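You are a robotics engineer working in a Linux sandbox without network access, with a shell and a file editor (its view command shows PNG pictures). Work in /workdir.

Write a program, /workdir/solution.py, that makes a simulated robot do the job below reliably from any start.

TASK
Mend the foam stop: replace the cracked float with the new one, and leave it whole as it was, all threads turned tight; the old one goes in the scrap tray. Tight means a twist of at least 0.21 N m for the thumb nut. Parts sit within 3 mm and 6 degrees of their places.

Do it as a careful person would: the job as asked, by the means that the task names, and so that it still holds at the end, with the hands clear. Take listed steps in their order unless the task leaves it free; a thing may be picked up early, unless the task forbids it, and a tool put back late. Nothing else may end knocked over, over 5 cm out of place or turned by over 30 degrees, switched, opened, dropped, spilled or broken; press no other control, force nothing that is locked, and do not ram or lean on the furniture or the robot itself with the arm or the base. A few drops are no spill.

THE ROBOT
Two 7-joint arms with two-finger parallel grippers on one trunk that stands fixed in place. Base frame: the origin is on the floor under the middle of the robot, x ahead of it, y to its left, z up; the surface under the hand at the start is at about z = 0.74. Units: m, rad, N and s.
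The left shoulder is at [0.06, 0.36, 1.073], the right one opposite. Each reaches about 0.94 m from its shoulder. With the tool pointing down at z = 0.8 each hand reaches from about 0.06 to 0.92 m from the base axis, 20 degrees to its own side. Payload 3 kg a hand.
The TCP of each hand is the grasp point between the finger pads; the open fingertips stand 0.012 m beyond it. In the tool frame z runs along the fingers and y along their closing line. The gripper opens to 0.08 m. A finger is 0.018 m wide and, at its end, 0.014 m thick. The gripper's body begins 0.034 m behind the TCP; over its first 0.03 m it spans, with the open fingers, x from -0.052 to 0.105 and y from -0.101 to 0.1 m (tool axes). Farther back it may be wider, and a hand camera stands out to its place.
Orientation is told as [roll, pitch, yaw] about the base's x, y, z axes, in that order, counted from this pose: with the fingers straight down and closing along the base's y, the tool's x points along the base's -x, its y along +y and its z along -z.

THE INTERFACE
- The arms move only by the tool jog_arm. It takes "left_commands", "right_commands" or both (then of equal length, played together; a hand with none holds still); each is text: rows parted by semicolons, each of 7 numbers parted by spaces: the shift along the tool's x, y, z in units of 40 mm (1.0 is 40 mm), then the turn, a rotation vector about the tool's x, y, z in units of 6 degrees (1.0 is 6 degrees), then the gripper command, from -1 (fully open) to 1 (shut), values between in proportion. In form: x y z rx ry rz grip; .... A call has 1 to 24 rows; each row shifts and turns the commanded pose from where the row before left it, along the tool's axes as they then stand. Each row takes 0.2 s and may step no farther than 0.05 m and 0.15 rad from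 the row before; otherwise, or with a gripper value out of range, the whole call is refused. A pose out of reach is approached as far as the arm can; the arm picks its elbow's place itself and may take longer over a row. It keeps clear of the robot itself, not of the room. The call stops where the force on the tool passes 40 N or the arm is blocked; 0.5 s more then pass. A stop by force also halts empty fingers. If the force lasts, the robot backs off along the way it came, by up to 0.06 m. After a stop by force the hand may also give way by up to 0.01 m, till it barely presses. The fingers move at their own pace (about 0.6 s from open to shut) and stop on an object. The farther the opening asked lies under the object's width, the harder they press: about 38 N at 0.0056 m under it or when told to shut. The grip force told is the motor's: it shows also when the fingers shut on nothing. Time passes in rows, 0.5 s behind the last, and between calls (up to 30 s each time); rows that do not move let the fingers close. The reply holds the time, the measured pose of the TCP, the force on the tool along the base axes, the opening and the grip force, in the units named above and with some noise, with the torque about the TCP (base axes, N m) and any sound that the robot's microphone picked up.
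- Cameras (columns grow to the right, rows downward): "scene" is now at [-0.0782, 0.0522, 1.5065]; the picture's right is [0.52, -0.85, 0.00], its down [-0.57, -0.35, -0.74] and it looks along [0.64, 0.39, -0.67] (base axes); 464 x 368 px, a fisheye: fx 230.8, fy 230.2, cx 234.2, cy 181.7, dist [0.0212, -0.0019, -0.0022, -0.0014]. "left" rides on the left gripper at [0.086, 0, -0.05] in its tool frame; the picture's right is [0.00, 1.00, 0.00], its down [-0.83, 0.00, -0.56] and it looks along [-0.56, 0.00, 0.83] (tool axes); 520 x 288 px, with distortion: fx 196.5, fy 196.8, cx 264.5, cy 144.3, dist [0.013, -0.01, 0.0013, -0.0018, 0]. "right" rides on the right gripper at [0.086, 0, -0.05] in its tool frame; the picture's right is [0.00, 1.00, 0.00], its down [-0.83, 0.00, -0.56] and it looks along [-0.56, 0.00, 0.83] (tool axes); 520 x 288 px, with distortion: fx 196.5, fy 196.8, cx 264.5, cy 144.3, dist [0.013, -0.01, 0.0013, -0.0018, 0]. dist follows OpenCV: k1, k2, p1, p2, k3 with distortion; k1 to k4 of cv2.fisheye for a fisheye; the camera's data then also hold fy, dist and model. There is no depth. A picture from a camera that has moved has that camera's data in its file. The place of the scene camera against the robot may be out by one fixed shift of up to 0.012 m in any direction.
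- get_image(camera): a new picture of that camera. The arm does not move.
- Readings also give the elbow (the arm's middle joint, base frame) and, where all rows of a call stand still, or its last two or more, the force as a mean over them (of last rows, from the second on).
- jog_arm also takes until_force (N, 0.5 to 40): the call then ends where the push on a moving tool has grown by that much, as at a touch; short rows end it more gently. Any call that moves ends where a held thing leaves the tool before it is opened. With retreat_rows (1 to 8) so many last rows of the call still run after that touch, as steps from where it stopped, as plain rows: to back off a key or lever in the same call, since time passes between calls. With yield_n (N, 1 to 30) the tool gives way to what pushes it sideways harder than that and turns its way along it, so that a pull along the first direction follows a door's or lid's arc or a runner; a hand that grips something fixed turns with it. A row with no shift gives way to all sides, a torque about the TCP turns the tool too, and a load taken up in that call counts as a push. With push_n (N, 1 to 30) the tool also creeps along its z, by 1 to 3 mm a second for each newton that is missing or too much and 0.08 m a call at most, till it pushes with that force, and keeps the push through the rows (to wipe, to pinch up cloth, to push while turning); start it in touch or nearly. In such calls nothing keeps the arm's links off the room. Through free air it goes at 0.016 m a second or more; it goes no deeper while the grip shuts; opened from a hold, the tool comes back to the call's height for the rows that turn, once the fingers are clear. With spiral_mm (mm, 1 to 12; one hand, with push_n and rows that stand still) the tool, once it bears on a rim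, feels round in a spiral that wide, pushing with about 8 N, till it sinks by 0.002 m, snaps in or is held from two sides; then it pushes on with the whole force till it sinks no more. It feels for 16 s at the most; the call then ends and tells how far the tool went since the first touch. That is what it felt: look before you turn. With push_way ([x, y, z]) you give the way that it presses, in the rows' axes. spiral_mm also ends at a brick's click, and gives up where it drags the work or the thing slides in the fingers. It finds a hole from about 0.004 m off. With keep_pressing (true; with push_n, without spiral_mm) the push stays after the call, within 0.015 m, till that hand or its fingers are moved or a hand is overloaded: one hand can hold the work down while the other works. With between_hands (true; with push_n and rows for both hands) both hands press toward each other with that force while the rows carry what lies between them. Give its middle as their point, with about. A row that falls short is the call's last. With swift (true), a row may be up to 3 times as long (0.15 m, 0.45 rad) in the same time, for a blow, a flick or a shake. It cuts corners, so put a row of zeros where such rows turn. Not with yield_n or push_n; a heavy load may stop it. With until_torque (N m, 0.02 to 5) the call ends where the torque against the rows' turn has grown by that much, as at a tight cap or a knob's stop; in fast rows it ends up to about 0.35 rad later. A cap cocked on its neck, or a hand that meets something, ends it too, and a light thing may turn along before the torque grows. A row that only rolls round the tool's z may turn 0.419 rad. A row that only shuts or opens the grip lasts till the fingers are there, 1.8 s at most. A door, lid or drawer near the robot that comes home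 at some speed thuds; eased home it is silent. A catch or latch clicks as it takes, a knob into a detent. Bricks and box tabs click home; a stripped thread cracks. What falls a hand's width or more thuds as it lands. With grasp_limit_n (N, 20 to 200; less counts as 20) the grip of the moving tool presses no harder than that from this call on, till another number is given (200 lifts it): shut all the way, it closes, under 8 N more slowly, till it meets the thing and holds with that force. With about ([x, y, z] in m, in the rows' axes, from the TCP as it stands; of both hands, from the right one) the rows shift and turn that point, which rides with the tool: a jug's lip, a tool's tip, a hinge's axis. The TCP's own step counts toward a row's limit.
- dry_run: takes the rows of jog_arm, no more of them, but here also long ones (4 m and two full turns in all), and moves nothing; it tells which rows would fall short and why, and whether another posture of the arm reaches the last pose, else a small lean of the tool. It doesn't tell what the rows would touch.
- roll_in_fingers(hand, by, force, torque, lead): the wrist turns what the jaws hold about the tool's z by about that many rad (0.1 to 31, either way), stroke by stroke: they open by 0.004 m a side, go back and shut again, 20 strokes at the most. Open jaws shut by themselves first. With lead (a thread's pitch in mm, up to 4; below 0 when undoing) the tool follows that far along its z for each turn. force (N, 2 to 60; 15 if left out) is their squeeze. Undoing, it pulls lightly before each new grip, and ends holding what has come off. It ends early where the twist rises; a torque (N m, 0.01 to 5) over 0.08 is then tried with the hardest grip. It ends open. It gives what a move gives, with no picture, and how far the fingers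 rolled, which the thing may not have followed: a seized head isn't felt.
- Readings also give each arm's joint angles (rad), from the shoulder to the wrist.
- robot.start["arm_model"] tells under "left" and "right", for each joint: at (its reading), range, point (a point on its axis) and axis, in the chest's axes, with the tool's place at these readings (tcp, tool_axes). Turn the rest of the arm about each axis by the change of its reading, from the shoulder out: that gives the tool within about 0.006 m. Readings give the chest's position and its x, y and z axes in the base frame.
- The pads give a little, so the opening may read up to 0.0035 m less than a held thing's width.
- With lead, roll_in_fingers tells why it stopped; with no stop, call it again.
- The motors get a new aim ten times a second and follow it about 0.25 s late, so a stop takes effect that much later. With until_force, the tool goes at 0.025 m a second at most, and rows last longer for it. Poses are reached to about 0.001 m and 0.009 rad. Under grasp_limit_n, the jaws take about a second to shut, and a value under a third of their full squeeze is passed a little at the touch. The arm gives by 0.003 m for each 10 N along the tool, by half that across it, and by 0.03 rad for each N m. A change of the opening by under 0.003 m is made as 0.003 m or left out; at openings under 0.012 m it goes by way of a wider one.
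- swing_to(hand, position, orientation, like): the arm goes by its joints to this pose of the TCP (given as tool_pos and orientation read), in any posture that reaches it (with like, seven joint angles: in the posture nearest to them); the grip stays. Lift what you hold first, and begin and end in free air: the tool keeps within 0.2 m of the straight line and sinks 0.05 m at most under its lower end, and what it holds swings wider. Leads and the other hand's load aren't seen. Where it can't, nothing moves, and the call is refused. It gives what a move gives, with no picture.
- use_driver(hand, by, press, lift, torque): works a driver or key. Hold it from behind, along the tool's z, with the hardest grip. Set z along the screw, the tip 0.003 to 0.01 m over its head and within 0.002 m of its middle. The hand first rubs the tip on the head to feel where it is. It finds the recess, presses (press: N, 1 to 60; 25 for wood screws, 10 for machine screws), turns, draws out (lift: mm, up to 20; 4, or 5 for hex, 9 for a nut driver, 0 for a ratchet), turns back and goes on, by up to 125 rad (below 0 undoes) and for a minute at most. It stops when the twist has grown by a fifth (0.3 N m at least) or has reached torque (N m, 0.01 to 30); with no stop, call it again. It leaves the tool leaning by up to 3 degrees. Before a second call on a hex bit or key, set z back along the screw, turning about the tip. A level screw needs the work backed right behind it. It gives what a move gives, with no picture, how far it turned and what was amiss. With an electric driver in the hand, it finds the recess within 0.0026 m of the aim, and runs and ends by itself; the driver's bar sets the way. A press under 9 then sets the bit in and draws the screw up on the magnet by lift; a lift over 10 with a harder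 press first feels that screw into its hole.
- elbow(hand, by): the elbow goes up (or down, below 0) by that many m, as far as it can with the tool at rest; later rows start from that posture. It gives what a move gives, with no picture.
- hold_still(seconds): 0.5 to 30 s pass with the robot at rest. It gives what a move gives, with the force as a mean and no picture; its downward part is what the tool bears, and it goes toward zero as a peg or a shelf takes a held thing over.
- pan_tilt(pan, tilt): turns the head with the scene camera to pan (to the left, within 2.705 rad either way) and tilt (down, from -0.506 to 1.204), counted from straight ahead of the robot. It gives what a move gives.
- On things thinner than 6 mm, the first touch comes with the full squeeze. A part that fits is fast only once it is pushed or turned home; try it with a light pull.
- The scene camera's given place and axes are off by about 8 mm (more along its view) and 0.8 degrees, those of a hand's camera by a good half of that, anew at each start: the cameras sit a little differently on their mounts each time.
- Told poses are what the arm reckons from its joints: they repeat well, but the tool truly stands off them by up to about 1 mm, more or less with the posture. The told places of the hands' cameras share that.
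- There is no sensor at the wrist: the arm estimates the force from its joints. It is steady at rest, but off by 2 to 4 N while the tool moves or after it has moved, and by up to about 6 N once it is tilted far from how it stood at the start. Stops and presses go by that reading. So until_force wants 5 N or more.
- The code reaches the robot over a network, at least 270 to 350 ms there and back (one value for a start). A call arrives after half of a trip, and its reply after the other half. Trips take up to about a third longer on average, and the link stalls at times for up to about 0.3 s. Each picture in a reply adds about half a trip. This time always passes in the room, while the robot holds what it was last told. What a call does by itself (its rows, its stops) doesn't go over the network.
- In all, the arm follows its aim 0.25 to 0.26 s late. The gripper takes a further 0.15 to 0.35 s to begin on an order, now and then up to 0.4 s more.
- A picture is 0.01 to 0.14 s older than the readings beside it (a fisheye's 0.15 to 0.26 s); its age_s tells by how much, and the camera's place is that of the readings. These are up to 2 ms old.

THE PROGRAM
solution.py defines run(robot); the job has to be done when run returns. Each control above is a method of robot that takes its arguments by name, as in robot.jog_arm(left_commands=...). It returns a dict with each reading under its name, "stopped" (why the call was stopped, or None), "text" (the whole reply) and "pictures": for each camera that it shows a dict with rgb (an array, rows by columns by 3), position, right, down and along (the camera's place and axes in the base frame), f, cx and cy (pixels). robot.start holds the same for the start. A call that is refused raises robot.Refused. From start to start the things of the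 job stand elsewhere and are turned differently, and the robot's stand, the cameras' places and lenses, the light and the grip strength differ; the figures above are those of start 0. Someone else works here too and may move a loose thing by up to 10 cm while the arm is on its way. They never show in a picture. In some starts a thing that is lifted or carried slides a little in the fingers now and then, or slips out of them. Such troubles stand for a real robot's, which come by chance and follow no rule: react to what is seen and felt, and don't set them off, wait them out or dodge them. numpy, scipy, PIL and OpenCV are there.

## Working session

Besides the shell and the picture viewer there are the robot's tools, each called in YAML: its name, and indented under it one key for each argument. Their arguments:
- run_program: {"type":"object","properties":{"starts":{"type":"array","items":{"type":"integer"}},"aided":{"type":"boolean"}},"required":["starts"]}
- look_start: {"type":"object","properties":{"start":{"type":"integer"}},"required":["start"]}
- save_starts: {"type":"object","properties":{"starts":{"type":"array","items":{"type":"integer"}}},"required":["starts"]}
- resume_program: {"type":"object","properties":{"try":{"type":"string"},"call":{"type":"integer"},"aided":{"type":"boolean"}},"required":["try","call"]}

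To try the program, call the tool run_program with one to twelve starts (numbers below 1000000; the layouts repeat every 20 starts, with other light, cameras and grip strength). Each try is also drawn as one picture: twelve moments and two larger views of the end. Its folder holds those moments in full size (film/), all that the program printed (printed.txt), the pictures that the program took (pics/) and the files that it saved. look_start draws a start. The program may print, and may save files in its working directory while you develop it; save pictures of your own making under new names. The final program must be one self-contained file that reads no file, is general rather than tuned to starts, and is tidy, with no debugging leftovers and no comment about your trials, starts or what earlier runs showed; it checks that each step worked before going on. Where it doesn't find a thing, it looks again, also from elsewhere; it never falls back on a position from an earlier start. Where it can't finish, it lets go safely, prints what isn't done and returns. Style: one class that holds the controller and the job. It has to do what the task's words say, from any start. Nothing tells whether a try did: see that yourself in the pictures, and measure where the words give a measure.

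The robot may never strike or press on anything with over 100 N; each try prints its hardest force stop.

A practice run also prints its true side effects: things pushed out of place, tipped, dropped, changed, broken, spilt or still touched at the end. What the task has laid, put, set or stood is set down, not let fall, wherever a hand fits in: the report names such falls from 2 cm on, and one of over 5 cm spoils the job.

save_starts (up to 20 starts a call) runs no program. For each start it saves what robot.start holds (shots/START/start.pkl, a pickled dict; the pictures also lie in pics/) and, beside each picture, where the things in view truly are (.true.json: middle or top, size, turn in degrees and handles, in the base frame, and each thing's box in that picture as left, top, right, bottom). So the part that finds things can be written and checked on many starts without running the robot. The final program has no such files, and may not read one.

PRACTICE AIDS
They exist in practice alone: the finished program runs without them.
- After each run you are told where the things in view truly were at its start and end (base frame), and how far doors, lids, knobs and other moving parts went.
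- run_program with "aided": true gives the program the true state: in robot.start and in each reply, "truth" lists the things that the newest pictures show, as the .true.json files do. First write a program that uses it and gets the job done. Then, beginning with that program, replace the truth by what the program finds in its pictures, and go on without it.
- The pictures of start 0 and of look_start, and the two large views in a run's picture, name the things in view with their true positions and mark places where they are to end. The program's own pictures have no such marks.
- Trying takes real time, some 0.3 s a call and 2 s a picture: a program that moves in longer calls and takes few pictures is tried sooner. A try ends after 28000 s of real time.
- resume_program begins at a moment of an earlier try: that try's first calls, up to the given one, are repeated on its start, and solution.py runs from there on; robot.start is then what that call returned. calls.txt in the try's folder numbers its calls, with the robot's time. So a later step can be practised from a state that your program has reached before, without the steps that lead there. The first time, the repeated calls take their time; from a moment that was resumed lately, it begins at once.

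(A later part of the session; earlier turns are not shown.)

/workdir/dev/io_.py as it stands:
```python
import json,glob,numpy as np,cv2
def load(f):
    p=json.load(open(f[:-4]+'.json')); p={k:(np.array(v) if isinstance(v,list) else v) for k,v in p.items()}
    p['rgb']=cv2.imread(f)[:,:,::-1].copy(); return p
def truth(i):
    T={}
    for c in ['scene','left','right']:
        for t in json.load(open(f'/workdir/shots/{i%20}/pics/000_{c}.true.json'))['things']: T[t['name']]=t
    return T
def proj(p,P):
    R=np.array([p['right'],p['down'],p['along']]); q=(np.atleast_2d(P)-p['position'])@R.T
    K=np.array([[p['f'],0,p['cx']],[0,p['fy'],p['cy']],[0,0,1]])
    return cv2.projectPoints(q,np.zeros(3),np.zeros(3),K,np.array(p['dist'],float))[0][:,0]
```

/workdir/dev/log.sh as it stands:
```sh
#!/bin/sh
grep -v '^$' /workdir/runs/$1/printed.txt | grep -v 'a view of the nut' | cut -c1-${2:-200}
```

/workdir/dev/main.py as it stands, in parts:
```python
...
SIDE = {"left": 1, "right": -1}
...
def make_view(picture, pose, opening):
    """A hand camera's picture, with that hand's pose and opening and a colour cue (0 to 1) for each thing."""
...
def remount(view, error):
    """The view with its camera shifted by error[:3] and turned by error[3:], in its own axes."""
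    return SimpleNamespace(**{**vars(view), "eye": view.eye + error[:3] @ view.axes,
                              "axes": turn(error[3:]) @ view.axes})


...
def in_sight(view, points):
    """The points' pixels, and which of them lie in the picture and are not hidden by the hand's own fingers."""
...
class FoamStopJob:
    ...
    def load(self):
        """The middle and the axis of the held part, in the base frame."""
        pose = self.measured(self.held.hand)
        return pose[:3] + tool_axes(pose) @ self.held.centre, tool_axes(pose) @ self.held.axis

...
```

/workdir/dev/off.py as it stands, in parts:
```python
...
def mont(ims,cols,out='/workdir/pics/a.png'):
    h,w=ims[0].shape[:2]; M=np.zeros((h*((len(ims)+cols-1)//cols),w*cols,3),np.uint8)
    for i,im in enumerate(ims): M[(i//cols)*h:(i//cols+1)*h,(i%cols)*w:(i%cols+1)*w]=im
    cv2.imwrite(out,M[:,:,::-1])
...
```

run_program:
  starts: [40,42,43,44,45,46,47,48,49,50,51,52]
  aided: true

```text
start 40: the program ran to its end; ended at 751 s after 241 calls; force stops 0; side effects: none; picture: runs/016_start40/film.png
truly, at the start (base frame, m): new float middle [0.593, 0.144, 0.759], turned -22.0 degrees; sight tube middle [0.525, 0.1, 0.825], turned -90.0 degrees; chamber head middle [0.525, 0.1, 0.87], turned -90.0 degrees; thumb nut middle [0.525, 0.1, 0.893], turned -90.0 degrees; cracked float middle [0.525, 0.1, 0.812], turned -90.0 degrees; fob scrap top [0.669, -0.077, 0.744], turned -93.0 degrees; scrap tray middle [0.669, -0.077, 0.754], turned -93.0 degrees
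truly, at the end (base frame, m): new float middle [0.525, 0.101, 0.812], turned -59.0 degrees; sight tube middle [0.525, 0.1, 0.825], turned -9.0 degrees; chamber head middle [0.525, 0.099, 0.87], turned -88.0 degrees; thumb nut middle [0.525, 0.1, 0.893], turned -147.0 degrees; cracked float middle [0.669, -0.078, 0.763], turned -80.0 degrees; fob scrap top [0.669, -0.077, 0.744], turned -93.0 degrees

start 42: the program ran to its end; ended at 953 s after 484 calls; force stops 0; side effects: none; picture: runs/016_start42/film.png
truly, at the start (base frame, m): new float middle [0.758, -0.054, 0.759], turned 158.0 degrees; sight tube middle [0.625, 0.0, 0.825], turned -90.0 degrees; chamber head middle [0.625, 0.0, 0.87], turned -90.0 degrees; thumb nut middle [0.625, 0.0, 0.893], turned -90.0 degrees; cracked float middle [0.625, 0.0, 0.812], turned -90.0 degrees; fob scrap top [0.741, -0.172, 0.744], turned -73.0 degrees; scrap tray middle [0.741, -0.172, 0.754], turned -73.0 degrees
truly, at the end (base frame, m): new float middle [0.626, 0.001, 0.812], turned 141.0 degrees; sight tube middle [0.624, 0.0, 0.825], turned -119.0 degrees; chamber head middle [0.582, -0.301, 0.753], turned -101.0 degrees; thumb nut middle [0.561, -0.175, 0.75], turned -100.0 degrees; cracked float middle [0.75, -0.19, 0.763], turned -94.0 degrees; fob scrap top [0.741, -0.171, 0.744], turned -73.0 degrees

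start 43: the program ran to its end; ended at 807 s after 265 calls; force stops 0; side effects: none; picture: runs/016_start43/film.png
truly, at the start (base frame, m): new float middle [0.502, -0.017, 0.759], turned 36.0 degrees; sight tube middle [0.625, -0.1, 0.825], turned -90.0 degrees; chamber head middle [0.625, -0.1, 0.87], turned -90.0 degrees; thumb nut middle [0.625, -0.1, 0.893], turned -90.0 degrees; cracked float middle [0.625, -0.1, 0.812], turned -90.0 degrees; fob scrap top [0.812, -0.202, 0.744], turned -74.0 degrees
truly, at the end (base frame, m): new float middle [0.626, -0.1, 0.812], turned 114.0 degrees; sight tube middle [0.625, -0.1, 0.825], turned -74.0 degrees; chamber head middle [0.625, -0.1, 0.87], turned -105.0 degrees; thumb nut middle [0.625, -0.1, 0.893], turned -152.0 degrees; cracked float middle [0.806, -0.183, 0.763], turned -87.0 degrees; fob scrap top [0.812, -0.202, 0.744], turned -74.0 degrees

start 44: the program ran to its end; ended at 788 s after 260 calls; force stops 0; side effects: none; picture: runs/016_start44/film.png
truly, at the start (base frame, m): new float middle [0.406, 0.124, 0.759], turned 107.0 degrees; sight tube middle [0.525, 0.1, 0.825], turned -90.0 degrees; chamber head middle [0.525, 0.1, 0.87], turned -90.0 degrees; thumb nut middle [0.525, 0.1, 0.893], turned -90.0 degrees; cracked float middle [0.525, 0.1, 0.812], turned -90.0 degrees; fob scrap top [0.636, -0.088, 0.744], turned -102.0 degrees; scrap tray middle [0.636, -0.088, 0.754], turned -102.0 degrees; leaflet middle [0.789, 0.335, 0.873], turned -69.0 degrees
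truly, at the end (base frame, m): new float middle [0.524, 0.101, 0.812], turned 131.0 degrees; sight tube middle [0.525, 0.1, 0.825], turned -75.0 degrees; chamber head middle [0.525, 0.1, 0.87], turned -89.0 degrees; thumb nut middle [0.525, 0.1, 0.893], turned -170.0 degrees; cracked float middle [0.638, -0.088, 0.763], turned -79.0 degrees; fob scrap top [0.636, -0.088, 0.744], turned -102.0 degrees

start 45: the program ran to its end; ended at 419 s after 140 calls; force stops 0; side effects: none; picture: runs/016_start45/film.png
truly, at the start (base frame, m): new float middle [0.521, 0.212, 0.759], turned -112.0 degrees; sight tube middle [0.525, 0.05, 0.825], turned -90.0 degrees; chamber head middle [0.525, 0.05, 0.87], turned -90.0 degrees; thumb nut middle [0.525, 0.05, 0.893], turned -90.0 degrees; cracked float middle [0.525, 0.05, 0.812], turned -90.0 degrees; fob scrap top [0.523, -0.219, 0.744], turned -68.0 degrees; leaflet middle [0.786, 0.192, 0.873], turned -63.0 degrees; scrap tray middle [0.523, -0.219, 0.754], turned -68.0 degrees
truly, at the end (base frame, m): new float middle [0.521, 0.212, 0.759], turned -112.0 degrees; sight tube middle [0.392, 0.182, 0.78], turned -73.0 degrees; chamber head middle [0.395, -0.071, 0.753], turned -90.0 degrees; thumb nut middle [0.373, 0.056, 0.75], turned -89.0 degrees; cracked float middle [0.525, 0.051, 0.812], turned -92.0 degrees; fob scrap top [0.523, -0.219, 0.744], turned -68.0 degrees; scrap tray middle [0.523, -0.219, 0.754], turned -68.0 degrees; leaflet middle [0.786, 0.192, 0.873], turned -63.0 degrees

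start 46: the program ran to its end; ended at 831 s after 292 calls; force stops 0; side effects: none; picture: runs/016_start46/film.png
truly, at the start (base frame, m): new float middle [0.427, 0.257, 0.759], turned -119.0 degrees; sight tube middle [0.525, 0.15, 0.825], turned -90.0 degrees; chamber head middle [0.525, 0.15, 0.87], turned -90.0 degrees; thumb nut middle [0.525, 0.15, 0.893], turned -90.0 degrees; cracked float middle [0.525, 0.15, 0.812], turned -90.0 degrees; fob scrap top [0.561, -0.041, 0.744], turned -64.0 degrees; scrap tray middle [0.561, -0.041, 0.754], turned -64.0 degrees
truly, at the end (base frame, m): new float middle [0.524, 0.15, 0.812], turned -131.0 degrees; sight tube middle [0.524, 0.15, 0.825], turned 0.0 degrees; chamber head middle [0.525, 0.149, 0.87], turned -90.0 degrees; thumb nut middle [0.525, 0.15, 0.893], turned -99.0 degrees; cracked float middle [0.57, -0.059, 0.763], turned -137.0 degrees; fob scrap top [0.561, -0.039, 0.744], turned -63.0 degrees

start 47: the program ran to its end; ended at 763 s after 241 calls; force stops 0; side effects: none; picture: runs/016_start47/film.png
truly, at the start (base frame, m): new float middle [0.619, 0.286, 0.759], turned -152.0 degrees; sight tube middle [0.625, 0.1, 0.825], turned -90.0 degrees; chamber head middle [0.625, 0.1, 0.87], turned -90.0 degrees; thumb nut middle [0.625, 0.1, 0.893], turned -90.0 degrees; cracked float middle [0.625, 0.1, 0.812], turned -90.0 degrees; fob scrap top [0.747, 0.016, 0.744], turned -97.0 degrees; scrap tray middle [0.747, 0.016, 0.754], turned -97.0 degrees
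truly, at the end (base frame, m): new float middle [0.625, 0.099, 0.812], turned -154.0 degrees; sight tube middle [0.625, 0.1, 0.825], turned -90.0 degrees; chamber head middle [0.625, 0.101, 0.87], turned -90.0 degrees; thumb nut middle [0.625, 0.1, 0.893], turned -123.0 degrees; cracked float middle [0.748, 0.017, 0.763], turned -122.0 degrees; fob scrap top [0.75, 0.016, 0.744], turned -96.0 degrees

start 48: the program ran to its end; ended at 836 s after 284 calls; force stops 0; side effects: none; picture: runs/016_start48/film.png
truly, at the start (base frame, m): new float middle [0.514, 0.033, 0.759], turned 84.0 degrees; sight tube middle [0.625, 0.1, 0.825], turned -90.0 degrees; chamber head middle [0.625, 0.1, 0.87], turned -90.0 degrees; thumb nut middle [0.625, 0.1, 0.893], turned -90.0 degrees; cracked float middle [0.625, 0.1, 0.812], turned -90.0 degrees; fob scrap top [0.695, -0.059, 0.744], turned -78.0 degrees; leaflet middle [0.88, 0.264, 0.873], turned -90.0 degrees; scrap tray middle [0.695, -0.059, 0.754], turned -78.0 degrees
truly, at the end (base frame, m): new float middle [0.624, 0.099, 0.812], turned 97.0 degrees; sight tube middle [0.625, 0.1, 0.825], turned -150.0 degrees; chamber head middle [0.625, 0.1, 0.87], turned -87.0 degrees; thumb nut middle [0.625, 0.1, 0.893], turned -99.0 degrees; cracked float middle [0.696, -0.058, 0.763], turned -62.0 degrees; fob scrap top [0.695, -0.058, 0.744], turned -78.0 degrees

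start 49: the program ran to its end; ended at 767 s after 237 calls; force stops 0; side effects: none; picture: runs/016_start49/film.png
truly, at the start (base frame, m): new float middle [0.421, 0.225, 0.759], turned -87.0 degrees; sight tube middle [0.525, 0.15, 0.825], turned -90.0 degrees; chamber head middle [0.525, 0.15, 0.87], turned -90.0 degrees; thumb nut middle [0.525, 0.15, 0.893], turned -90.0 degrees; cracked float middle [0.525, 0.15, 0.812], turned -90.0 degrees; fob scrap top [0.488, -0.101, 0.744], turned -80.0 degrees; leaflet middle [0.81, 0.413, 0.873], turned -73.0 degrees; scrap tray middle [0.488, -0.101, 0.754], turned -80.0 degrees
truly, at the end (base frame, m): new float middle [0.524, 0.15, 0.812], turned -67.0 degrees; sight tube middle [0.524, 0.15, 0.825], turned -90.0 degrees; chamber head middle [0.525, 0.15, 0.87], turned -89.0 degrees; thumb nut middle [0.525, 0.15, 0.893], turned -92.0 degrees; cracked float middle [0.49, -0.103, 0.763], turned 104.0 degrees; fob scrap top [0.488, -0.101, 0.744], turned -80.0 degrees

start 50: the program ran to its end; ended at 817 s after 260 calls; force stops 0; side effects: none; picture: runs/016_start50/film.png
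truly, at the start (base frame, m): new float middle [0.675, 0.224, 0.759], turned 122.0 degrees; sight tube middle [0.575, 0.05, 0.825], turned -90.0 degrees; chamber head middle [0.575, 0.05, 0.87], turned -90.0 degrees; thumb nut middle [0.575, 0.05, 0.893], turned -90.0 degrees; cracked float middle [0.575, 0.05, 0.812], turned -90.0 degrees; fob scrap top [0.577, -0.184, 0.744], turned -124.0 degrees; scrap tray middle [0.577, -0.184, 0.754], turned -124.0 degrees
truly, at the end (base frame, m): new float middle [0.575, 0.049, 0.812], turned 134.0 degrees; sight tube middle [0.575, 0.05, 0.825], turned -75.0 degrees; chamber head middle [0.575, 0.05, 0.87], turned -91.0 degrees; thumb nut middle [0.575, 0.05, 0.893], turned -114.0 degrees; cracked float middle [0.576, -0.187, 0.763], turned -110.0 degrees; fob scrap top [0.577, -0.184, 0.744], turned -124.0 degrees

start 51: the program ran to its end; ended at 822 s after 250 calls; force stops 0; side effects: none; picture: runs/016_start51/film.png
truly, at the start (base frame, m): new float middle [0.655, 0.216, 0.759], turned -23.0 degrees; sight tube middle [0.575, 0.1, 0.825], turned -90.0 degrees; chamber head middle [0.575, 0.1, 0.87], turned -90.0 degrees; thumb nut middle [0.575, 0.1, 0.893], turned -90.0 degrees; cracked float middle [0.575, 0.1, 0.812], turned -90.0 degrees; fob scrap top [0.675, -0.062, 0.744], turned -82.0 degrees; scrap tray middle [0.675, -0.062, 0.754], turned -82.0 degrees
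truly, at the end (base frame, m): new float middle [0.575, 0.099, 0.812], turned 160.0 degrees; sight tube middle [0.575, 0.1, 0.825], turned -58.0 degrees; chamber head middle [0.576, 0.1, 0.87], turned -129.0 degrees; thumb nut middle [0.575, 0.1, 0.893], turned -119.0 degrees; cracked float middle [0.674, -0.064, 0.763], turned -91.0 degrees; fob scrap top [0.678, -0.062, 0.744], turned -83.0 degrees

start 52: the program ran to its end; ended at 742 s after 228 calls; force stops 0; side effects: none; picture: runs/016_start52/film.png
truly, at the start (base frame, m): new float middle [0.344, 0.049, 0.759], turned 46.0 degrees; sight tube middle [0.525, 0.05, 0.825], turned -90.0 degrees; chamber head middle [0.525, 0.05, 0.87], turned -90.0 degrees; thumb nut middle [0.525, 0.05, 0.893], turned -90.0 degrees; cracked float middle [0.525, 0.05, 0.812], turned -90.0 degrees; fob scrap top [0.73, -0.081, 0.744], turned -86.0 degrees; leaflet middle [0.862, 0.226, 0.873], turned -90.0 degrees; scrap tray middle [0.73, -0.081, 0.754], turned -86.0 degrees
truly, at the end (base frame, m): new float middle [0.524, 0.051, 0.812], turned 32.0 degrees; sight tube middle [0.525, 0.051, 0.825], turned -74.0 degrees; chamber head middle [0.526, 0.051, 0.87], turned -90.0 degrees; thumb nut middle [0.525, 0.05, 0.893], turned -138.0 degrees; cracked float middle [0.73, -0.082, 0.763], turned -64.0 degrees; fob scrap top [0.73, -0.081, 0.744], turned -86.0 degrees
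```

```bash
cd /workdir; for d in runs/016_*; do echo "#### $d"; dev/log.sh $(basename $d) 220 | grep -E 'Trying|Stopped|mended|nip_up|Traceback|Error|left out|stopped|calibrate' | grep -vE 'come off|twist at the wrist|torque grew' | head -24; done
```

```text
#### runs/016_start40
[25 t=32]   calibrate left: 5 views mount [-0.0034  0.0019 -0.0028  0.0005  0.0013  0.    ] rod [0.5245 0.1005 0.7403] err(mm) [-0.5  0.5  0.3] tilt 0 yaw -90.0
[46 t=64]   calibrate right: 5 views mount [-0.0006  0.0009 -0.0079  0.0003  0.0004 -0.0038] rod [0.526  0.0997 0.7386] err(mm) [ 1.  -0.3 -1.4] tilt 0 yaw -90.0
   [193 t=517] jog_arm stopped: stopped in row 2 (right hand): it sank and bears again, or is held from two sides; the commanded pose is now the measured one
   [218 t=555] jog_arm stopped: stopped in row 2 (right hand): it sank and bears again, or is held from two sides; the commanded pose is now the measured one
[236 t=742]   nip_up right: 0.230
The foam stop is mended, and the cracked float lies in the scrap tray.
#### runs/016_start42
[25 t=33]   calibrate left: 5 views mount [ 0.0017  0.0002  0.0007 -0.0016 -0.0004  0.0061] rod [0.6245 0.0003 0.7402] err(mm) [-0.5  0.3  0.2] tilt 0 yaw -90.0
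[46 t=64]   calibrate right: 5 views mount [ 0.0009  0.0017  0.0114 -0.0018  0.0001  0.0003] rod [0.6251 0.0011 0.7395] err(mm) [ 0.1  1.1 -0.5] tilt 0 yaw -90.0
Trying again: the sight tube is not seen where it was.
Trying again: something is in the way to the new float.
Trying again: the sight tube is not seen where it was.
Trying again: the sight tube is not seen where it was.
Trying again: the sight tube is not seen where it was.
Trying again: the chamber head is not seen where it was.
Stopped: the chamber head is nowhere to be seen. Not done: refitting the head, refitting the nut, tightening the nut.
#### runs/016_start43
[25 t=33]   calibrate left: 5 views mount [-0.0008  0.0046 -0.0067  0.0027 -0.     -0.0011] rod [ 0.6248 -0.101   0.7399] err(mm) [-0.2 -1.  -0.1] tilt 0 yaw -90.0
[46 t=66]   calibrate right: 5 views mount [-0.0042  0.001   0.0006  0.0001  0.0009 -0.0022] rod [ 0.6246 -0.1004  0.7388] err(mm) [-0.4 -0.4 -1.2] tilt 0 yaw -90.0
   [138 t=422] jog_arm stopped: stopped in row 4 (right hand): the held thing left the tool; the commanded pose is now the measured one
Trying again: the new float has slipped out of the fingers.
   [155 t=447] jog_arm stopped: stopped in row 8 (right hand): the held thing left the tool; the commanded pose is now the measured one
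Trying again: the new float has slipped out of the fingers.
[261 t=799]   nip_up right: 0.215
The foam stop is mended, and the cracked float lies in the scrap tray.
#### runs/016_start44
[25 t=30]   calibrate left: 5 views mount [-0.0014  0.0019 -0.0047 -0.0003  0.0004  0.0009] rod [0.5249 0.0998 0.7399] err(mm) [-0.1 -0.2 -0.1] tilt 0 yaw -90.0
[46 t=60]   calibrate right: 5 views mount [-0.0018  0.0024  0.0046  0.0017 -0.0009 -0.0057] rod [0.5238 0.0999 0.7389] err(mm) [-1.2 -0.1 -1.1] tilt 0 yaw -90.0
   [136 t=403] jog_arm stopped: stopped in row 5 (right hand): the held thing left the tool; the commanded pose is now the measured one
Trying again: the new float has slipped out of the fingers.
[241 t=744]   nip_up right: 0.095
[256 t=780]   nip_up right: 0.365
The foam stop is mended, and the cracked float lies in the scrap tray.
#### runs/016_start45
[25 t=30]   calibrate left: 5 views mount [-0.0022  0.0008  0.0031 -0.0005  0.0005  0.0005] rod [0.5247 0.0513 0.7402] err(mm) [-0.3  1.3  0.2] tilt 0 yaw -90.0
[46 t=63]   calibrate right: 5 views mount [-0.0028  0.0025 -0.0042  0.0028  0.001   0.0001] rod [0.5258 0.0507 0.7391] err(mm) [ 0.8  0.7 -0.9] tilt 0 yaw -90.0
   [108 t=368] jog_arm stopped: stopped in row 11 (right hand): the held thing left the tool; the commanded pose is now the measured one
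Trying again: the cracked float has slipped out of the fingers.
   [125 t=394] jog_arm stopped: stopped in row 4 (right hand): the held thing left the tool; the commanded pose is now the measured one
Trying again: the cracked float has slipped out of the fingers.
Traceback (most recent call last):
#### runs/016_start46
[25 t=30]   calibrate left: 5 views mount [ 0.0069 -0.001   0.0097 -0.0034 -0.0028  0.0028] rod [0.5253 0.1494 0.7402] err(mm) [ 0.3 -0.6  0.2] tilt 0 yaw -90.0
[46 t=63]   calibrate right: 5 views mount [-0.0022  0.0029  0.0026  0.0024  0.0003 -0.0003] rod [0.5243 0.1501 0.7391] err(mm) [-0.7  0.1 -0.9] tilt 0 yaw -90.0
Trying again: something is in the way under the cracked float.
   [270 t=636] jog_arm stopped: stopped in row 2 (left hand): it sank and bears again, or is held from two sides; the commanded pose is now the measured one
[288 t=824]   nip_up left: 0.315
The foam stop is mended, and the cracked float lies in the scrap tray.
#### runs/016_start47
[25 t=32]   calibrate left: 5 views mount [ 0.0019  0.0024 -0.0011  0.0012 -0.0013 -0.0005] rod [0.6245 0.1005 0.7402] err(mm) [-0.5  0.5  0.2] tilt 0 yaw -90.0
[46 t=63]   calibrate right: 5 views mount [ 0.0005  0.0012 -0.0021 -0.0005 -0.0002  0.0022] rod [0.6255 0.1008 0.7398] err(mm) [ 0.5  0.8 -0.2] tilt 0 yaw -90.0
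Trying again: the thumb nut has moved.
[237 t=756]   nip_up left: 0.300
The foam stop is mended, and the cracked float lies in the scrap tray.
#### runs/016_start48
[25 t=32]   calibrate left: 5 views mount [-0.0013  0.0016 -0.003  -0.0009  0.0011  0.0028] rod [0.6258 0.0999 0.7404] err(mm) [ 0.8 -0.1  0.4] tilt 0 yaw -90.0
[46 t=65]   calibrate right: 5 views mount [ 0.0029  0.003   0.0117 -0.0003 -0.0012 -0.0022] rod [0.6248 0.0998 0.7391] err(mm) [-0.2 -0.2 -0.9] tilt 0 yaw -90.0
Trying again: something is in the way under the cracked float.
[280 t=828]   nip_up left: 0.475
The foam stop is mended, and the cracked float lies in the scrap tray.
#### runs/016_start49
[25 t=33]   calibrate left: 5 views mount [ 0.0018  0.0005  0.0039  0.0014 -0.0012 -0.0003] rod [0.5246 0.1503 0.7394] err(mm) [-0.4  0.3 -0.6] tilt 0 yaw -90.0
[46 t=67]   calibrate right: 5 views mount [-0.0046  0.0018  0.0007 -0.0002  0.0025 -0.0036] rod [0.5252 0.1491 0.7391] err(mm) [ 0.2 -0.9 -0.9] tilt 0 yaw -90.0
   [215 t=573] jog_arm stopped: stopped in row 2 (left hand): it sank and bears again, or is held from two sides; the commanded pose is now the measured one
[233 t=760]   nip_up left: 0.435
The foam stop is mended, and the cracked float lies in the scrap tray.
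#### runs/016_start50
[25 t=31]   calibrate left: 5 views mount [-0.0039  0.003  -0.0018  0.0014  0.      0.0008] rod [0.5755 0.0504 0.7399] err(mm) [ 0.5  0.4 -0.1] tilt 0 yaw -90.0
[46 t=63]   calibrate right: 5 views mount [ 0.0009 -0.0008  0.0137 -0.0022 -0.0014 -0.0029] rod [0.5749 0.0495 0.7393] err(mm) [-0.1 -0.5 -0.7] tilt 0 yaw -90.0
[227 t=739]   nip_up right: -0.010
[241 t=773]   nip_up right: 0.190
[256 t=809]   nip_up right: 0.385
The foam stop is mended, and the cracked float lies in the scrap tray.
#### runs/016_start51
[25 t=34]   calibrate left: 5 views mount [-0.0027  0.0041  0.0065  0.0031  0.0029  0.0013] rod [0.5757 0.1006 0.7404] err(mm) [0.7 0.6 0.4] tilt 0 yaw -90.0
[46 t=69]   calibrate right: 5 views mount [-0.0068 -0.0009 -0.0021 -0.0006  0.0032 -0.0033] rod [0.5756 0.0993 0.7395] err(mm) [ 0.6 -0.7 -0.5] tilt 0 yaw -90.0
Trying again: the thumb nut is not seen where it was.
[246 t=814]   nip_up left: 0.235
The foam stop is mended, and the cracked float lies in the scrap tray.
#### runs/016_start52
[25 t=32]   calibrate left: 5 views mount [ 0.0014  0.0011 -0.0009  0.0009  0.0002  0.0015] rod [0.5246 0.0504 0.7397] err(mm) [-0.4  0.4 -0.3] tilt 0 yaw -90.0
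[46 t=67]   calibrate right: 5 views mount [-0.0016 -0.0051  0.0028 -0.0059 -0.0002 -0.0041] rod [0.5247 0.0501 0.7388] err(mm) [-0.3  0.1 -1.2] tilt 0 yaw -90.0
[224 t=734]   nip_up right: 0.375
The foam stop is mended, and the cracked float lies in the scrap tray.
```

```bash
cd /workdir; dev/log.sh 016_start42 190 | sed -n '/step 4/,$p' | grep -v '^   dry' | grep -v 'a place to look' | head -120
```

```text
=== step 4 bring ('tube',) at call 83
[83 t=321] pick tube False
[84 t=321]   choose the sight tube: right [0.6251 0.0011 0.8485 0.     0.87   2.4013] cost [1.04] of 42
[88 t=332]   lower right: by 0.1085 touched False z 0.8483 F [2.2, -4.1, 2.0]
[91 t=337]   inspect : tube sc 0.0 0.1 c [-17.3221  -0.      15.6015] ax [ 0.7624  0.     -0.6471] err(mm) [-0.2  0.2 -0.6] tilt 0 yaw -90.0
[91 t=337] put_aside 
[92 t=337]   choose a free place for the sight tube: right [ 0.4766 -0.0275  0.8031  0.      0.867   2.2432] cost [1.29] of 274
[95 t=343]   inspect : tube sc 0.05 0.19 c [-17.3221  -0.      15.6015] ax [ 0.7624  0.     -0.6471] err(mm) [-0.3  1.2 -0.8] tilt 0 yaw -99.0
[96 t=347]   lower right: by 0.0473 touched True z 0.8027 F [0.0, -3.3, 1.7]
[97 t=347]   inspect : tube sc 0.08 0.19 c [-17.3221  -0.      15.6015] ax [ 0.7624  0.     -0.6471] err(mm) [-0.3 -0.1 -0.6] tilt 0 yaw -99.0
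[97 t=347] release 
Trying again: the sight tube is not seen where it was.
[100 t=352] recover 
[101 t=354] search sight tube
=== step 5 bring ('old',) at call 144
[144 t=411] pick old False
[147 t=415]   choose the cracked float: right [0.6251 0.0011 0.8195 0.     0.87   2.6631] cost [1.27] of 42
[152 t=431]   lower right: by 0.1365 touched False z 0.8198 F [0.2, -2.0, 0.5]
[155 t=436]   inspect : old sc 0.47 0.49 c [-6.9367 -0.      6.8359] ax [ 0.7637 -0.     -0.6456] err(mm) [-0.6  0.8 -0.7] tilt 0 yaw -90.0
[155 t=436] put_in_tray 
[155 t=436] search scrap tray
[159 t=440]   spot_tray : [ 0.744  -0.172   0.7398] 108 err(mm) [  3.    0.  -14.2] tilt 0 yaw -73.0
[160 t=440]   choose the scrap tray: right [ 0.7495 -0.1906  0.7725  0.      0.869   2.5963] cost [2.41] of 62
[163 t=446]   inspect : old sc 0.46 0.54 c [-6.5853 -0.      6.4255] ax [ 0.7637 -0.     -0.6456] err(mm) [-0.3  0.9 -0.5] tilt 0 yaw -94.0
[164 t=450]   lower right: by 0.0487 touched True z 0.7779 F [1.7, -2.5, 3.4]
[165 t=450]   inspect : old sc 0.46 0.52 c [-6.4338 -0.      6.1929] ax [ 0.7637 -0.     -0.6456] err(mm) [-0.2  0.8 -1. ] tilt 0 yaw -94.0
[166 t=452]   lower right: by 0.0140 touched True z 0.7775 F [1.9, -2.4, 2.8]
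[167 t=452]   inspect : old sc 0.47 0.52 c [-6.6125 -0.      6.2478] ax [ 0.7637 -0.     -0.6456] err(mm) [-0.3  0.9 -0.6] tilt 1 yaw -94.0
[167 t=452] release 
[170 t=457]   confirm right old: sc 0.57 [ 0.7497 -0.1899  0.7592] ax [0. 0. 1.] sure True err(mm) [-0.3  1.1 -3.8] tilt 0 yaw -94.0
[170 t=457] search scrap tray
[174 t=462]   spot_tray : None
[177 t=465]   spot_tray : None
[180 t=468]   spot_tray : None
[183 t=472]   spot_tray : None
[189 t=486]   spot_tray : [ 0.738  -0.172   0.7398] 108 err(mm) [ -3.   -1.  -14.2] tilt 0 yaw -73.0
=== step 6 refit ('new',) at call 189
[189 t=486] pick new True
[192 t=494]   choose the new float: right [ 0.7567 -0.0531  0.7658  0.      0.87   -1.4177] cost [3.18] of 77
[195 t=502]   confirm right new: sc 0.69 [ 0.7582 -0.0528  0.7588] ax [0. 0. 1.] sure True err(mm) [ 0.2  1.2 -0.2] tilt 0 yaw 158.0
[197 t=508]   lower right: by 0.0852 touched True z 0.7784 F [-1.5, 0.3, -1.1]
[198 t=509]   lower right: by 0.0126 touched True z 0.7782 F [-0.9, 1.3, 0.3]
Trying again: something is in the way to the new float.
[198 t=509] recover 
[199 t=512] search new float
[210 t=518] pick new True
[213 t=525]   choose the new float: left [ 0.7584 -0.053   0.7658  0.      0.87    1.2985] cost [3.64] of 78
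[216 t=532]   confirm left new: sc 0.77 [ 0.7579 -0.0535  0.7588] ax [0. 0. 1.] sure True err(mm) [-0.1  0.5 -0.2] tilt 0 yaw 158.0
[218 t=538]   lower left: by 0.0850 touched False z 0.7661 F [-3.9, 1.5, 4.5]
[219 t=538]   confirm left new: sc 0.75 [ 0.7573 -0.053   0.7581] ax [0. 0. 1.] sure True err(mm) [-0.7  1.  -0.9] tilt 0 yaw 158.0
[222 t=543]   inspect : new sc 0.73 0.75 c [-6.4048  0.      5.7244] ax [ 0.7624 -0.     -0.6471] err(mm) [-0.1 -0.  -1. ] tilt 0 yaw 158.0
[222 t=543] put_on_rod 
[227 t=543]   choose the rod: left [0.6246 0.0005 0.8208 0.     0.867  1.0034] cost [0.67] of 21
[230 t=549]   inspect : new sc 0.6 0.68 c [-7.5156  0.      6.7376] ax [ 0.7624 -0.     -0.6471] err(mm) [ 0.5  0.8 -2.6] tilt 0 yaw 141.0
[233 t=562]   lower left: by 0.1330 touched True z 0.8183 F [-3.6, 2.0, 4.3]
[234 t=562]   inspect : new sc 0.59 0.59 c [-6.3536  0.      5.7478] ax [ 0.7624 -0.     -0.6471] err(mm) [-0.1  0.1 -1. ] tilt 0 yaw 141.0
[234 t=562] release 
[237 t=567]   confirm left new: sc 0.65 [0.6256 0.0003 0.8125] ax [0. 0. 1.] sure True err(mm) [-0.4 -0.7  0.5] tilt 0 yaw 141.0
=== step 7 refit ('tube',) at call 237
[237 t=567] search sight tube
[242 t=576] pick tube True
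[245 t=583]   choose the sight tube: right [ 0.4769 -0.0274  0.8039  0.      0.87    1.7205] cost [0.21] of 157
Trying again: the sight tube is not seen where it was.
[248 t=590] recover 
[249 t=591] search sight tube
[292 t=648] pick tube True
[295 t=652]   choose the sight tube: right [ 0.4731 -0.0272  0.8037  0.      0.87    0.94  ] cost [0.3] of 157
Trying again: the sight tube is not seen where it was.
[298 t=657] recover 
[299 t=659] search sight tube
[342 t=717] pick tube True
[345 t=722]   choose the sight tube: right [ 0.4733 -0.0275  0.8037  0.      0.87    2.7718] cost [0.32] of 157
Trying again: the sight tube is not seen where it was.
[348 t=730] recover 
[349 t=731] search sight tube
[392 t=787] pick tube True
[393 t=787]   choose the sight tube: left [ 0.4731 -0.027   0.8037  0.      0.87   -2.0618] cost [0.53] of 157
[396 t=794]   confirm left tube: sc 0.75 [ 0.4768 -0.0285  0.78  ] ax [0. 0. 1.] sure True err(mm) [-0.2  0.5  0. ] tilt 0 yaw -99.0
[398 t=800]   lower left: by 0.0846 touched False z 0.8041 F [-2.2, 2.8, 3.2]
[399 t=800]   confirm left tube: sc 0.57 [ 0.4771 -0.0292  0.7796] ax [0. 0. 1.] sure True err(mm) [ 0.1 -0.2 -0.4] tilt 0 yaw -99.0
[402 t=805]   inspect : tube sc 0.45 0.56 c [-20.3114  -0.      15.8172] ax [ 0.7663 -0.     -0.6425] err(mm) [ 0.9 -0.2 -0.4] tilt 0 yaw -100.0
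[402 t=805] put_on_rod 
[403 t=805]   choose the rod: left [ 0.6252  0.0009  0.8509  0.      0.873  -2.4   ] cost [0.54] of 21
[406 t=810]   inspect : tube sc 0.38 0.37 c [-19.985   -0.      15.5369] ax [ 0.7663 -0.     -0.6425] err(mm) [ 0.6 -1.1  0.1] tilt 1 yaw -119.0
[409 t=824]   lower left: by 0.1416 touched True z 0.8499 F [-1.5, 3.3, 2.2]
[410 t=824]   inspect : tube sc 0.36 0.4 c [-19.9611  -0.      15.4576] ax [ 0.7663 -0.     -0.6425] err(mm) [ 0.3 -0.5 -0.3] tilt 0 yaw -119.0
[410 t=824] release 
[413 t=828]   confirm left tube: sc 0.6 [0.6245 0.0007 0.8243] ax [0. 0. 1.] sure True err(mm) [ 0.5  0.7 -0.7] tilt 0 yaw -119.0
=== step 8 refit ('head',) at call 413
[413 t=828] search chamber head
[417 t=832] pick head True
[420 t=839]   choose the chamber head: right [ 0.3238  0.0568  0.7668  0.     -0.45    1.4336] cost [0.3] of 160
Trying again: the chamber head is not seen where it was.
[423 t=846] recover 
[424 t=849] search chamber head
Stopped: the chamber head is nowhere to be seen. Not done: refitting the head, refitting the nut, tightening the nut.
[482 t=947] clear_hands 
[482 t=947] recover 
```

```bash
cd /workdir; dev/log.sh 016_start45 190 | sed -n '/step 5/,$p' | grep -v '^   dry' | head -70
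```

```text
=== step 5 bring ('old',) at call 100
[100 t=350] pick old False
[101 t=350]   choose the cracked float: right [0.5258 0.0507 0.8191 0.     0.87   2.817 ] cost [0.91] of 36
[105 t=359]   lower right: by 0.1370 touched True z 0.8926 F [0.6, 1.0, -1.9]
[106 t=363]   lower right: by 0.0735 touched False z 0.8192 F [1.0, -0.1, -0.5]
   [108 t=368] jog_arm stopped: stopped in row 11 (right hand): the held thing left the tool; the commanded pose is now the measured one
Trying again: the cracked float has slipped out of the fingers.
[108 t=368] recover 
[111 t=373] search cracked float
[112 t=373]   choose a place to look from: right [0.4625 0.0718 0.9594 0.     0.3    2.8151] cost [0.03] of 42
[115 t=377] pick old False
[116 t=377]   choose the cracked float: right [0.5247 0.0499 0.8192 0.     0.87   2.2937] cost [0.95] of 38
[119 t=381]   confirm right old: sc 0.51 [0.5258 0.0501 0.8112] ax [0. 0. 1.] sure True err(mm) [ 0.8  0.1 -0.8] tilt 0 yaw -89.0
[122 t=390]   lower right: by 0.1372 touched False z 0.8193 F [3.0, 1.5, -1.1]
[123 t=390]   confirm right old: sc 0.56 [0.5254 0.0501 0.8101] ax [0. 0. 1.] sure True err(mm) [ 0.4  0.1 -1.9] tilt 0 yaw -89.0
   [125 t=394] jog_arm stopped: stopped in row 4 (right hand): the held thing left the tool; the commanded pose is now the measured one
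Trying again: the cracked float has slipped out of the fingers.
[125 t=394] recover 
[128 t=401] search cracked float
[129 t=401]   choose a place to look from: right [0.4822 0.0995 0.9594 0.     0.3    2.2893] cost [0.03] of 42
[132 t=404] pick old False
[133 t=404]   choose the cracked float: right [0.5256 0.0515 0.8195 0.     0.87   1.7711] cost [1.24] of 36
[136 t=409]   confirm right old: sc 0.48 [0.5265 0.0507 0.8116] ax [0. 0. 1.] sure True err(mm) [ 1.5 -0.3 -0.4] tilt 0 yaw -92.0
[139 t=418]   lower right: by 0.1367 touched False z 0.8195 F [0.7, 0.5, -1.9]
Traceback (most recent call last):
  File "solution.py", line 1197, in run
    FoamStopJob(_Spy(robot)).run()
    ~~~~~~~~~~~~~~~~~~~~~~~~~~~~^^
  File "solution.py", line 1076, in run
    steps[0][1]()
    ~~~~~~~~~~~^^
  File "solution.py", line 1066, in <lambda>
    ("scrapping the cracked float", lambda: self.bring("old", self.put_in_tray, self.in_tray)),
                                            ~~~~~~~~~~^^^^^^^^^^^^^^^^^^^^^^^^^^^^^^^^^^^^^^^
  File "solution.py", line 1187, in g
    try: return f(self, *a)
                ~^^^^^^^^^^
  File "solution.py", line 998, in bring
    self.pick(name, put == self.put_on_rod)
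    ~~~~~~~~~^^^^^^^^^^^^^^^^^^^^^^^^^^^^^^
  File "solution.py", line 1132, in g
    r = f(self, *a, **k)
  File "solution.py", line 856, in pick
    hand = self.approach(name, to_fit)
  File "solution.py", line 834, in approach
    self.confirm(hand, name)
    ~~~~~~~~~~~~^^^^^^^^^^^^
  File "solution.py", line 1132, in g
    r = f(self, *a, **k)
  File "solution.py", line 656, in confirm
    other = None if found and found.score > 0.5 and part.axis[2] > 0.98 and part.sure else self.spot(view, name)
                                                                                           ~~~~~~~~~^^^^^^^^^^^^
  File "solution.py", line 644, in spot
    first = best_fit((self.fit_resting(view, name, *pose) for pose in poses), least=0.25)
  File "solution.py", line 1146, in best_fit
    fits = list(fits); r = _bf(fits, least)
  File "solution.py", line 644, in <genexpr>
    first = best_fit((self.fit_resting(view, name, *pose) for pose in poses), least=0.25)
                      ~~~~~~~~~~~~~~~~^^^^^^^^^^^^^^^^^^^
  File "solution.py", line 633, in fit_resting
    return fit_part(view, name, centre, axis, (0.003, 0.003, 0.005, 0.05, 0.05, 0.05))
  File "solution.py", line 380, in fit_part
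    x, score = fit_edges(lambda x: [(view, name, *pose(x))], np.array(spread))
               ~~~~~~~~~^^^^^^^^^^^^^^^^^^^^^^^^^^^^^^^^^^^^^^^^^^^^^^^^^^^^^^
  File "solution.py", line 352, in fit_edges
    found = [find_edges(*item, reach) for item in scene(x)]
             ~~~~~~~~~~^^^^^^^^^^^^^^
  File "solution.py", line 331, in find_edges
    lab, cue = sample(view.lab, lines), sample(view.cues[name], lines)
               ~~~~~~^^^^^^^^^^^^^^^^^
```

```bash
cd /workdir/dev; cat >> off.py <<'E'
def looks(run):
    return pickle.load(open(f'/workdir/runs/{run}/data.pkl','rb'))[1]
def LV(l):
    p={**l['pic'],'rgb':cv2.imdecode(l['pic']['rgb'],1)}
    v=remount(make_view(p,l['pose'],l['opening']),l['mount']); v.rgb=p['rgb']; return v
def runs(pat): return sorted(x.split('/')[-2] for x in glob.glob(f'/workdir/runs/{pat}/data.pkl'))
E
cat > t12.py <<'E'
from off import *
ims=[]
for run in runs('016_*'):
    L=looks(run)
    for h in SIDE:
        l=[l for l in L if l['hand']==h][1]
        v=LV(l); soft=cv2.GaussianBlur(v.rgb.astype(np.float32),(0,0),0.8); log=np.log(soft+8)
        a,b=log[...,0]-log[...,1],log[...,1]-log[...,2]; w=v.cues['wood']
        def at(p):
            px,s=in_sight(v,np.array([p])); 
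            if not s[0]: return '     --      '
            x,y=px[0].round().astype(int); return '%5.2f %5.2f %3d'%(a[y,x],b[y,x],soft[y,x].max())
        T=l['truth']; c=lambda n:np.array(T[n]['centre'])
        out=[run[-2:],h[0],'wood %.2f %.2f %3d'%(np.average(a,weights=w),np.average(b,weights=w),np.average(soft.max(2),weights=w)),'f %.2f'%w.mean()]
        out+=['nut',at(c('nut')+[0.01,0,0.01]),'new',at(c('new')+[0.009,0,0.019]) if 'new' in T else '', 'tray',at(c('fob scrap')*[1,1,0]+[0,0,0.744]) if 'fob scrap' in T else '']
        print(*out)
        ims.append(cv2.resize(v.rgb,(390,216),interpolation=cv2.INTER_AREA))
mont(ims,4)
E
python t12.py
```

```text
40 l wood 0.33 0.41 153 f 0.74 nut -0.56 -0.48 165 new  0.58  0.80 232 tray 
40 r wood 0.34 0.41 168 f 0.77 nut -0.55 -0.45 186 new -0.00 -0.25 146 tray 
42 l wood 0.33 0.32 137 f 0.67 nut -0.57 -0.55 167 new  0.60  0.70 198 tray 
42 r wood 0.16 0.24 125 f 0.53 nut -0.78 -0.66 203 new  0.40  0.61 184 tray 
43 l wood 0.29 0.37 153 f 0.77 nut -0.41 -0.42 172 new      --       tray 
43 r wood 0.31 0.41 159 f 0.79 nut -0.44 -0.44 169 new  0.43  0.52 242 tray 
44 l wood 0.32 0.41 156 f 0.70 nut -0.55 -0.44 157 new      --       tray 
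44 r wood 0.32 0.41 146 f 0.67 nut -0.15 -0.27 131 new  0.68  0.94 202 tray 
45 l wood 0.32 0.38 163 f 0.59 nut -0.56 -0.48 178 new  0.48  0.74 254 tray 
45 r wood 0.31 0.42 138 f 0.68 nut -0.32 -0.37 139 new  0.51  0.60 191 tray 
46 l wood 0.28 0.31 130 f 0.68 nut -0.62 -0.57 159 new      --       tray 
46 r wood 0.27 0.28 131 f 0.71 nut -0.20 -0.39 148 new  0.56  0.64 166 tray 
47 l wood 0.33 0.41 165 f 0.72 nut -0.15 -0.40 159 new  0.53  0.65 222 tray 
47 r wood 0.35 0.43 182 f 0.74 nut -0.55 -0.44 202 new  0.44  0.58 253 tray 
48 l wood 0.28 0.33 131 f 0.61 nut -0.64 -0.55 162 new  0.48  0.54 184 tray 
48 r wood 0.33 0.36 137 f 0.65 nut -0.55 -0.50 159 new      --       tray 
49 l wood 0.35 0.40 141 f 0.70 nut -0.55 -0.47 142 new      --       tray 
49 r wood 0.34 0.42 160 f 0.76 nut -0.12 -0.27 145 new  0.65  0.84 233 tray 
50 l wood 0.31 0.36 156 f 0.67 nut -0.54 -0.49 175 new  0.46  0.56 231 tray 
50 r wood 0.31 0.36 170 f 0.76 nut -0.60 -0.52 209 new  0.43  0.64 251 tray 
51 l wood 0.32 0.35 144 f 0.74 nut -0.44 -0.49 160 new  0.54  0.59 160 tray 
51 r wood 0.28 0.37 146 f 0.74 nut -0.47 -0.46 177 new  0.48  0.64 180 tray 
52 l wood 0.33 0.36 140 f 0.67 nut -0.53 -0.52 156 new      --       tray 
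52 r wood 0.37 0.38 151 f 0.75 nut -0.55 -0.49 164 new      --       tray 
```

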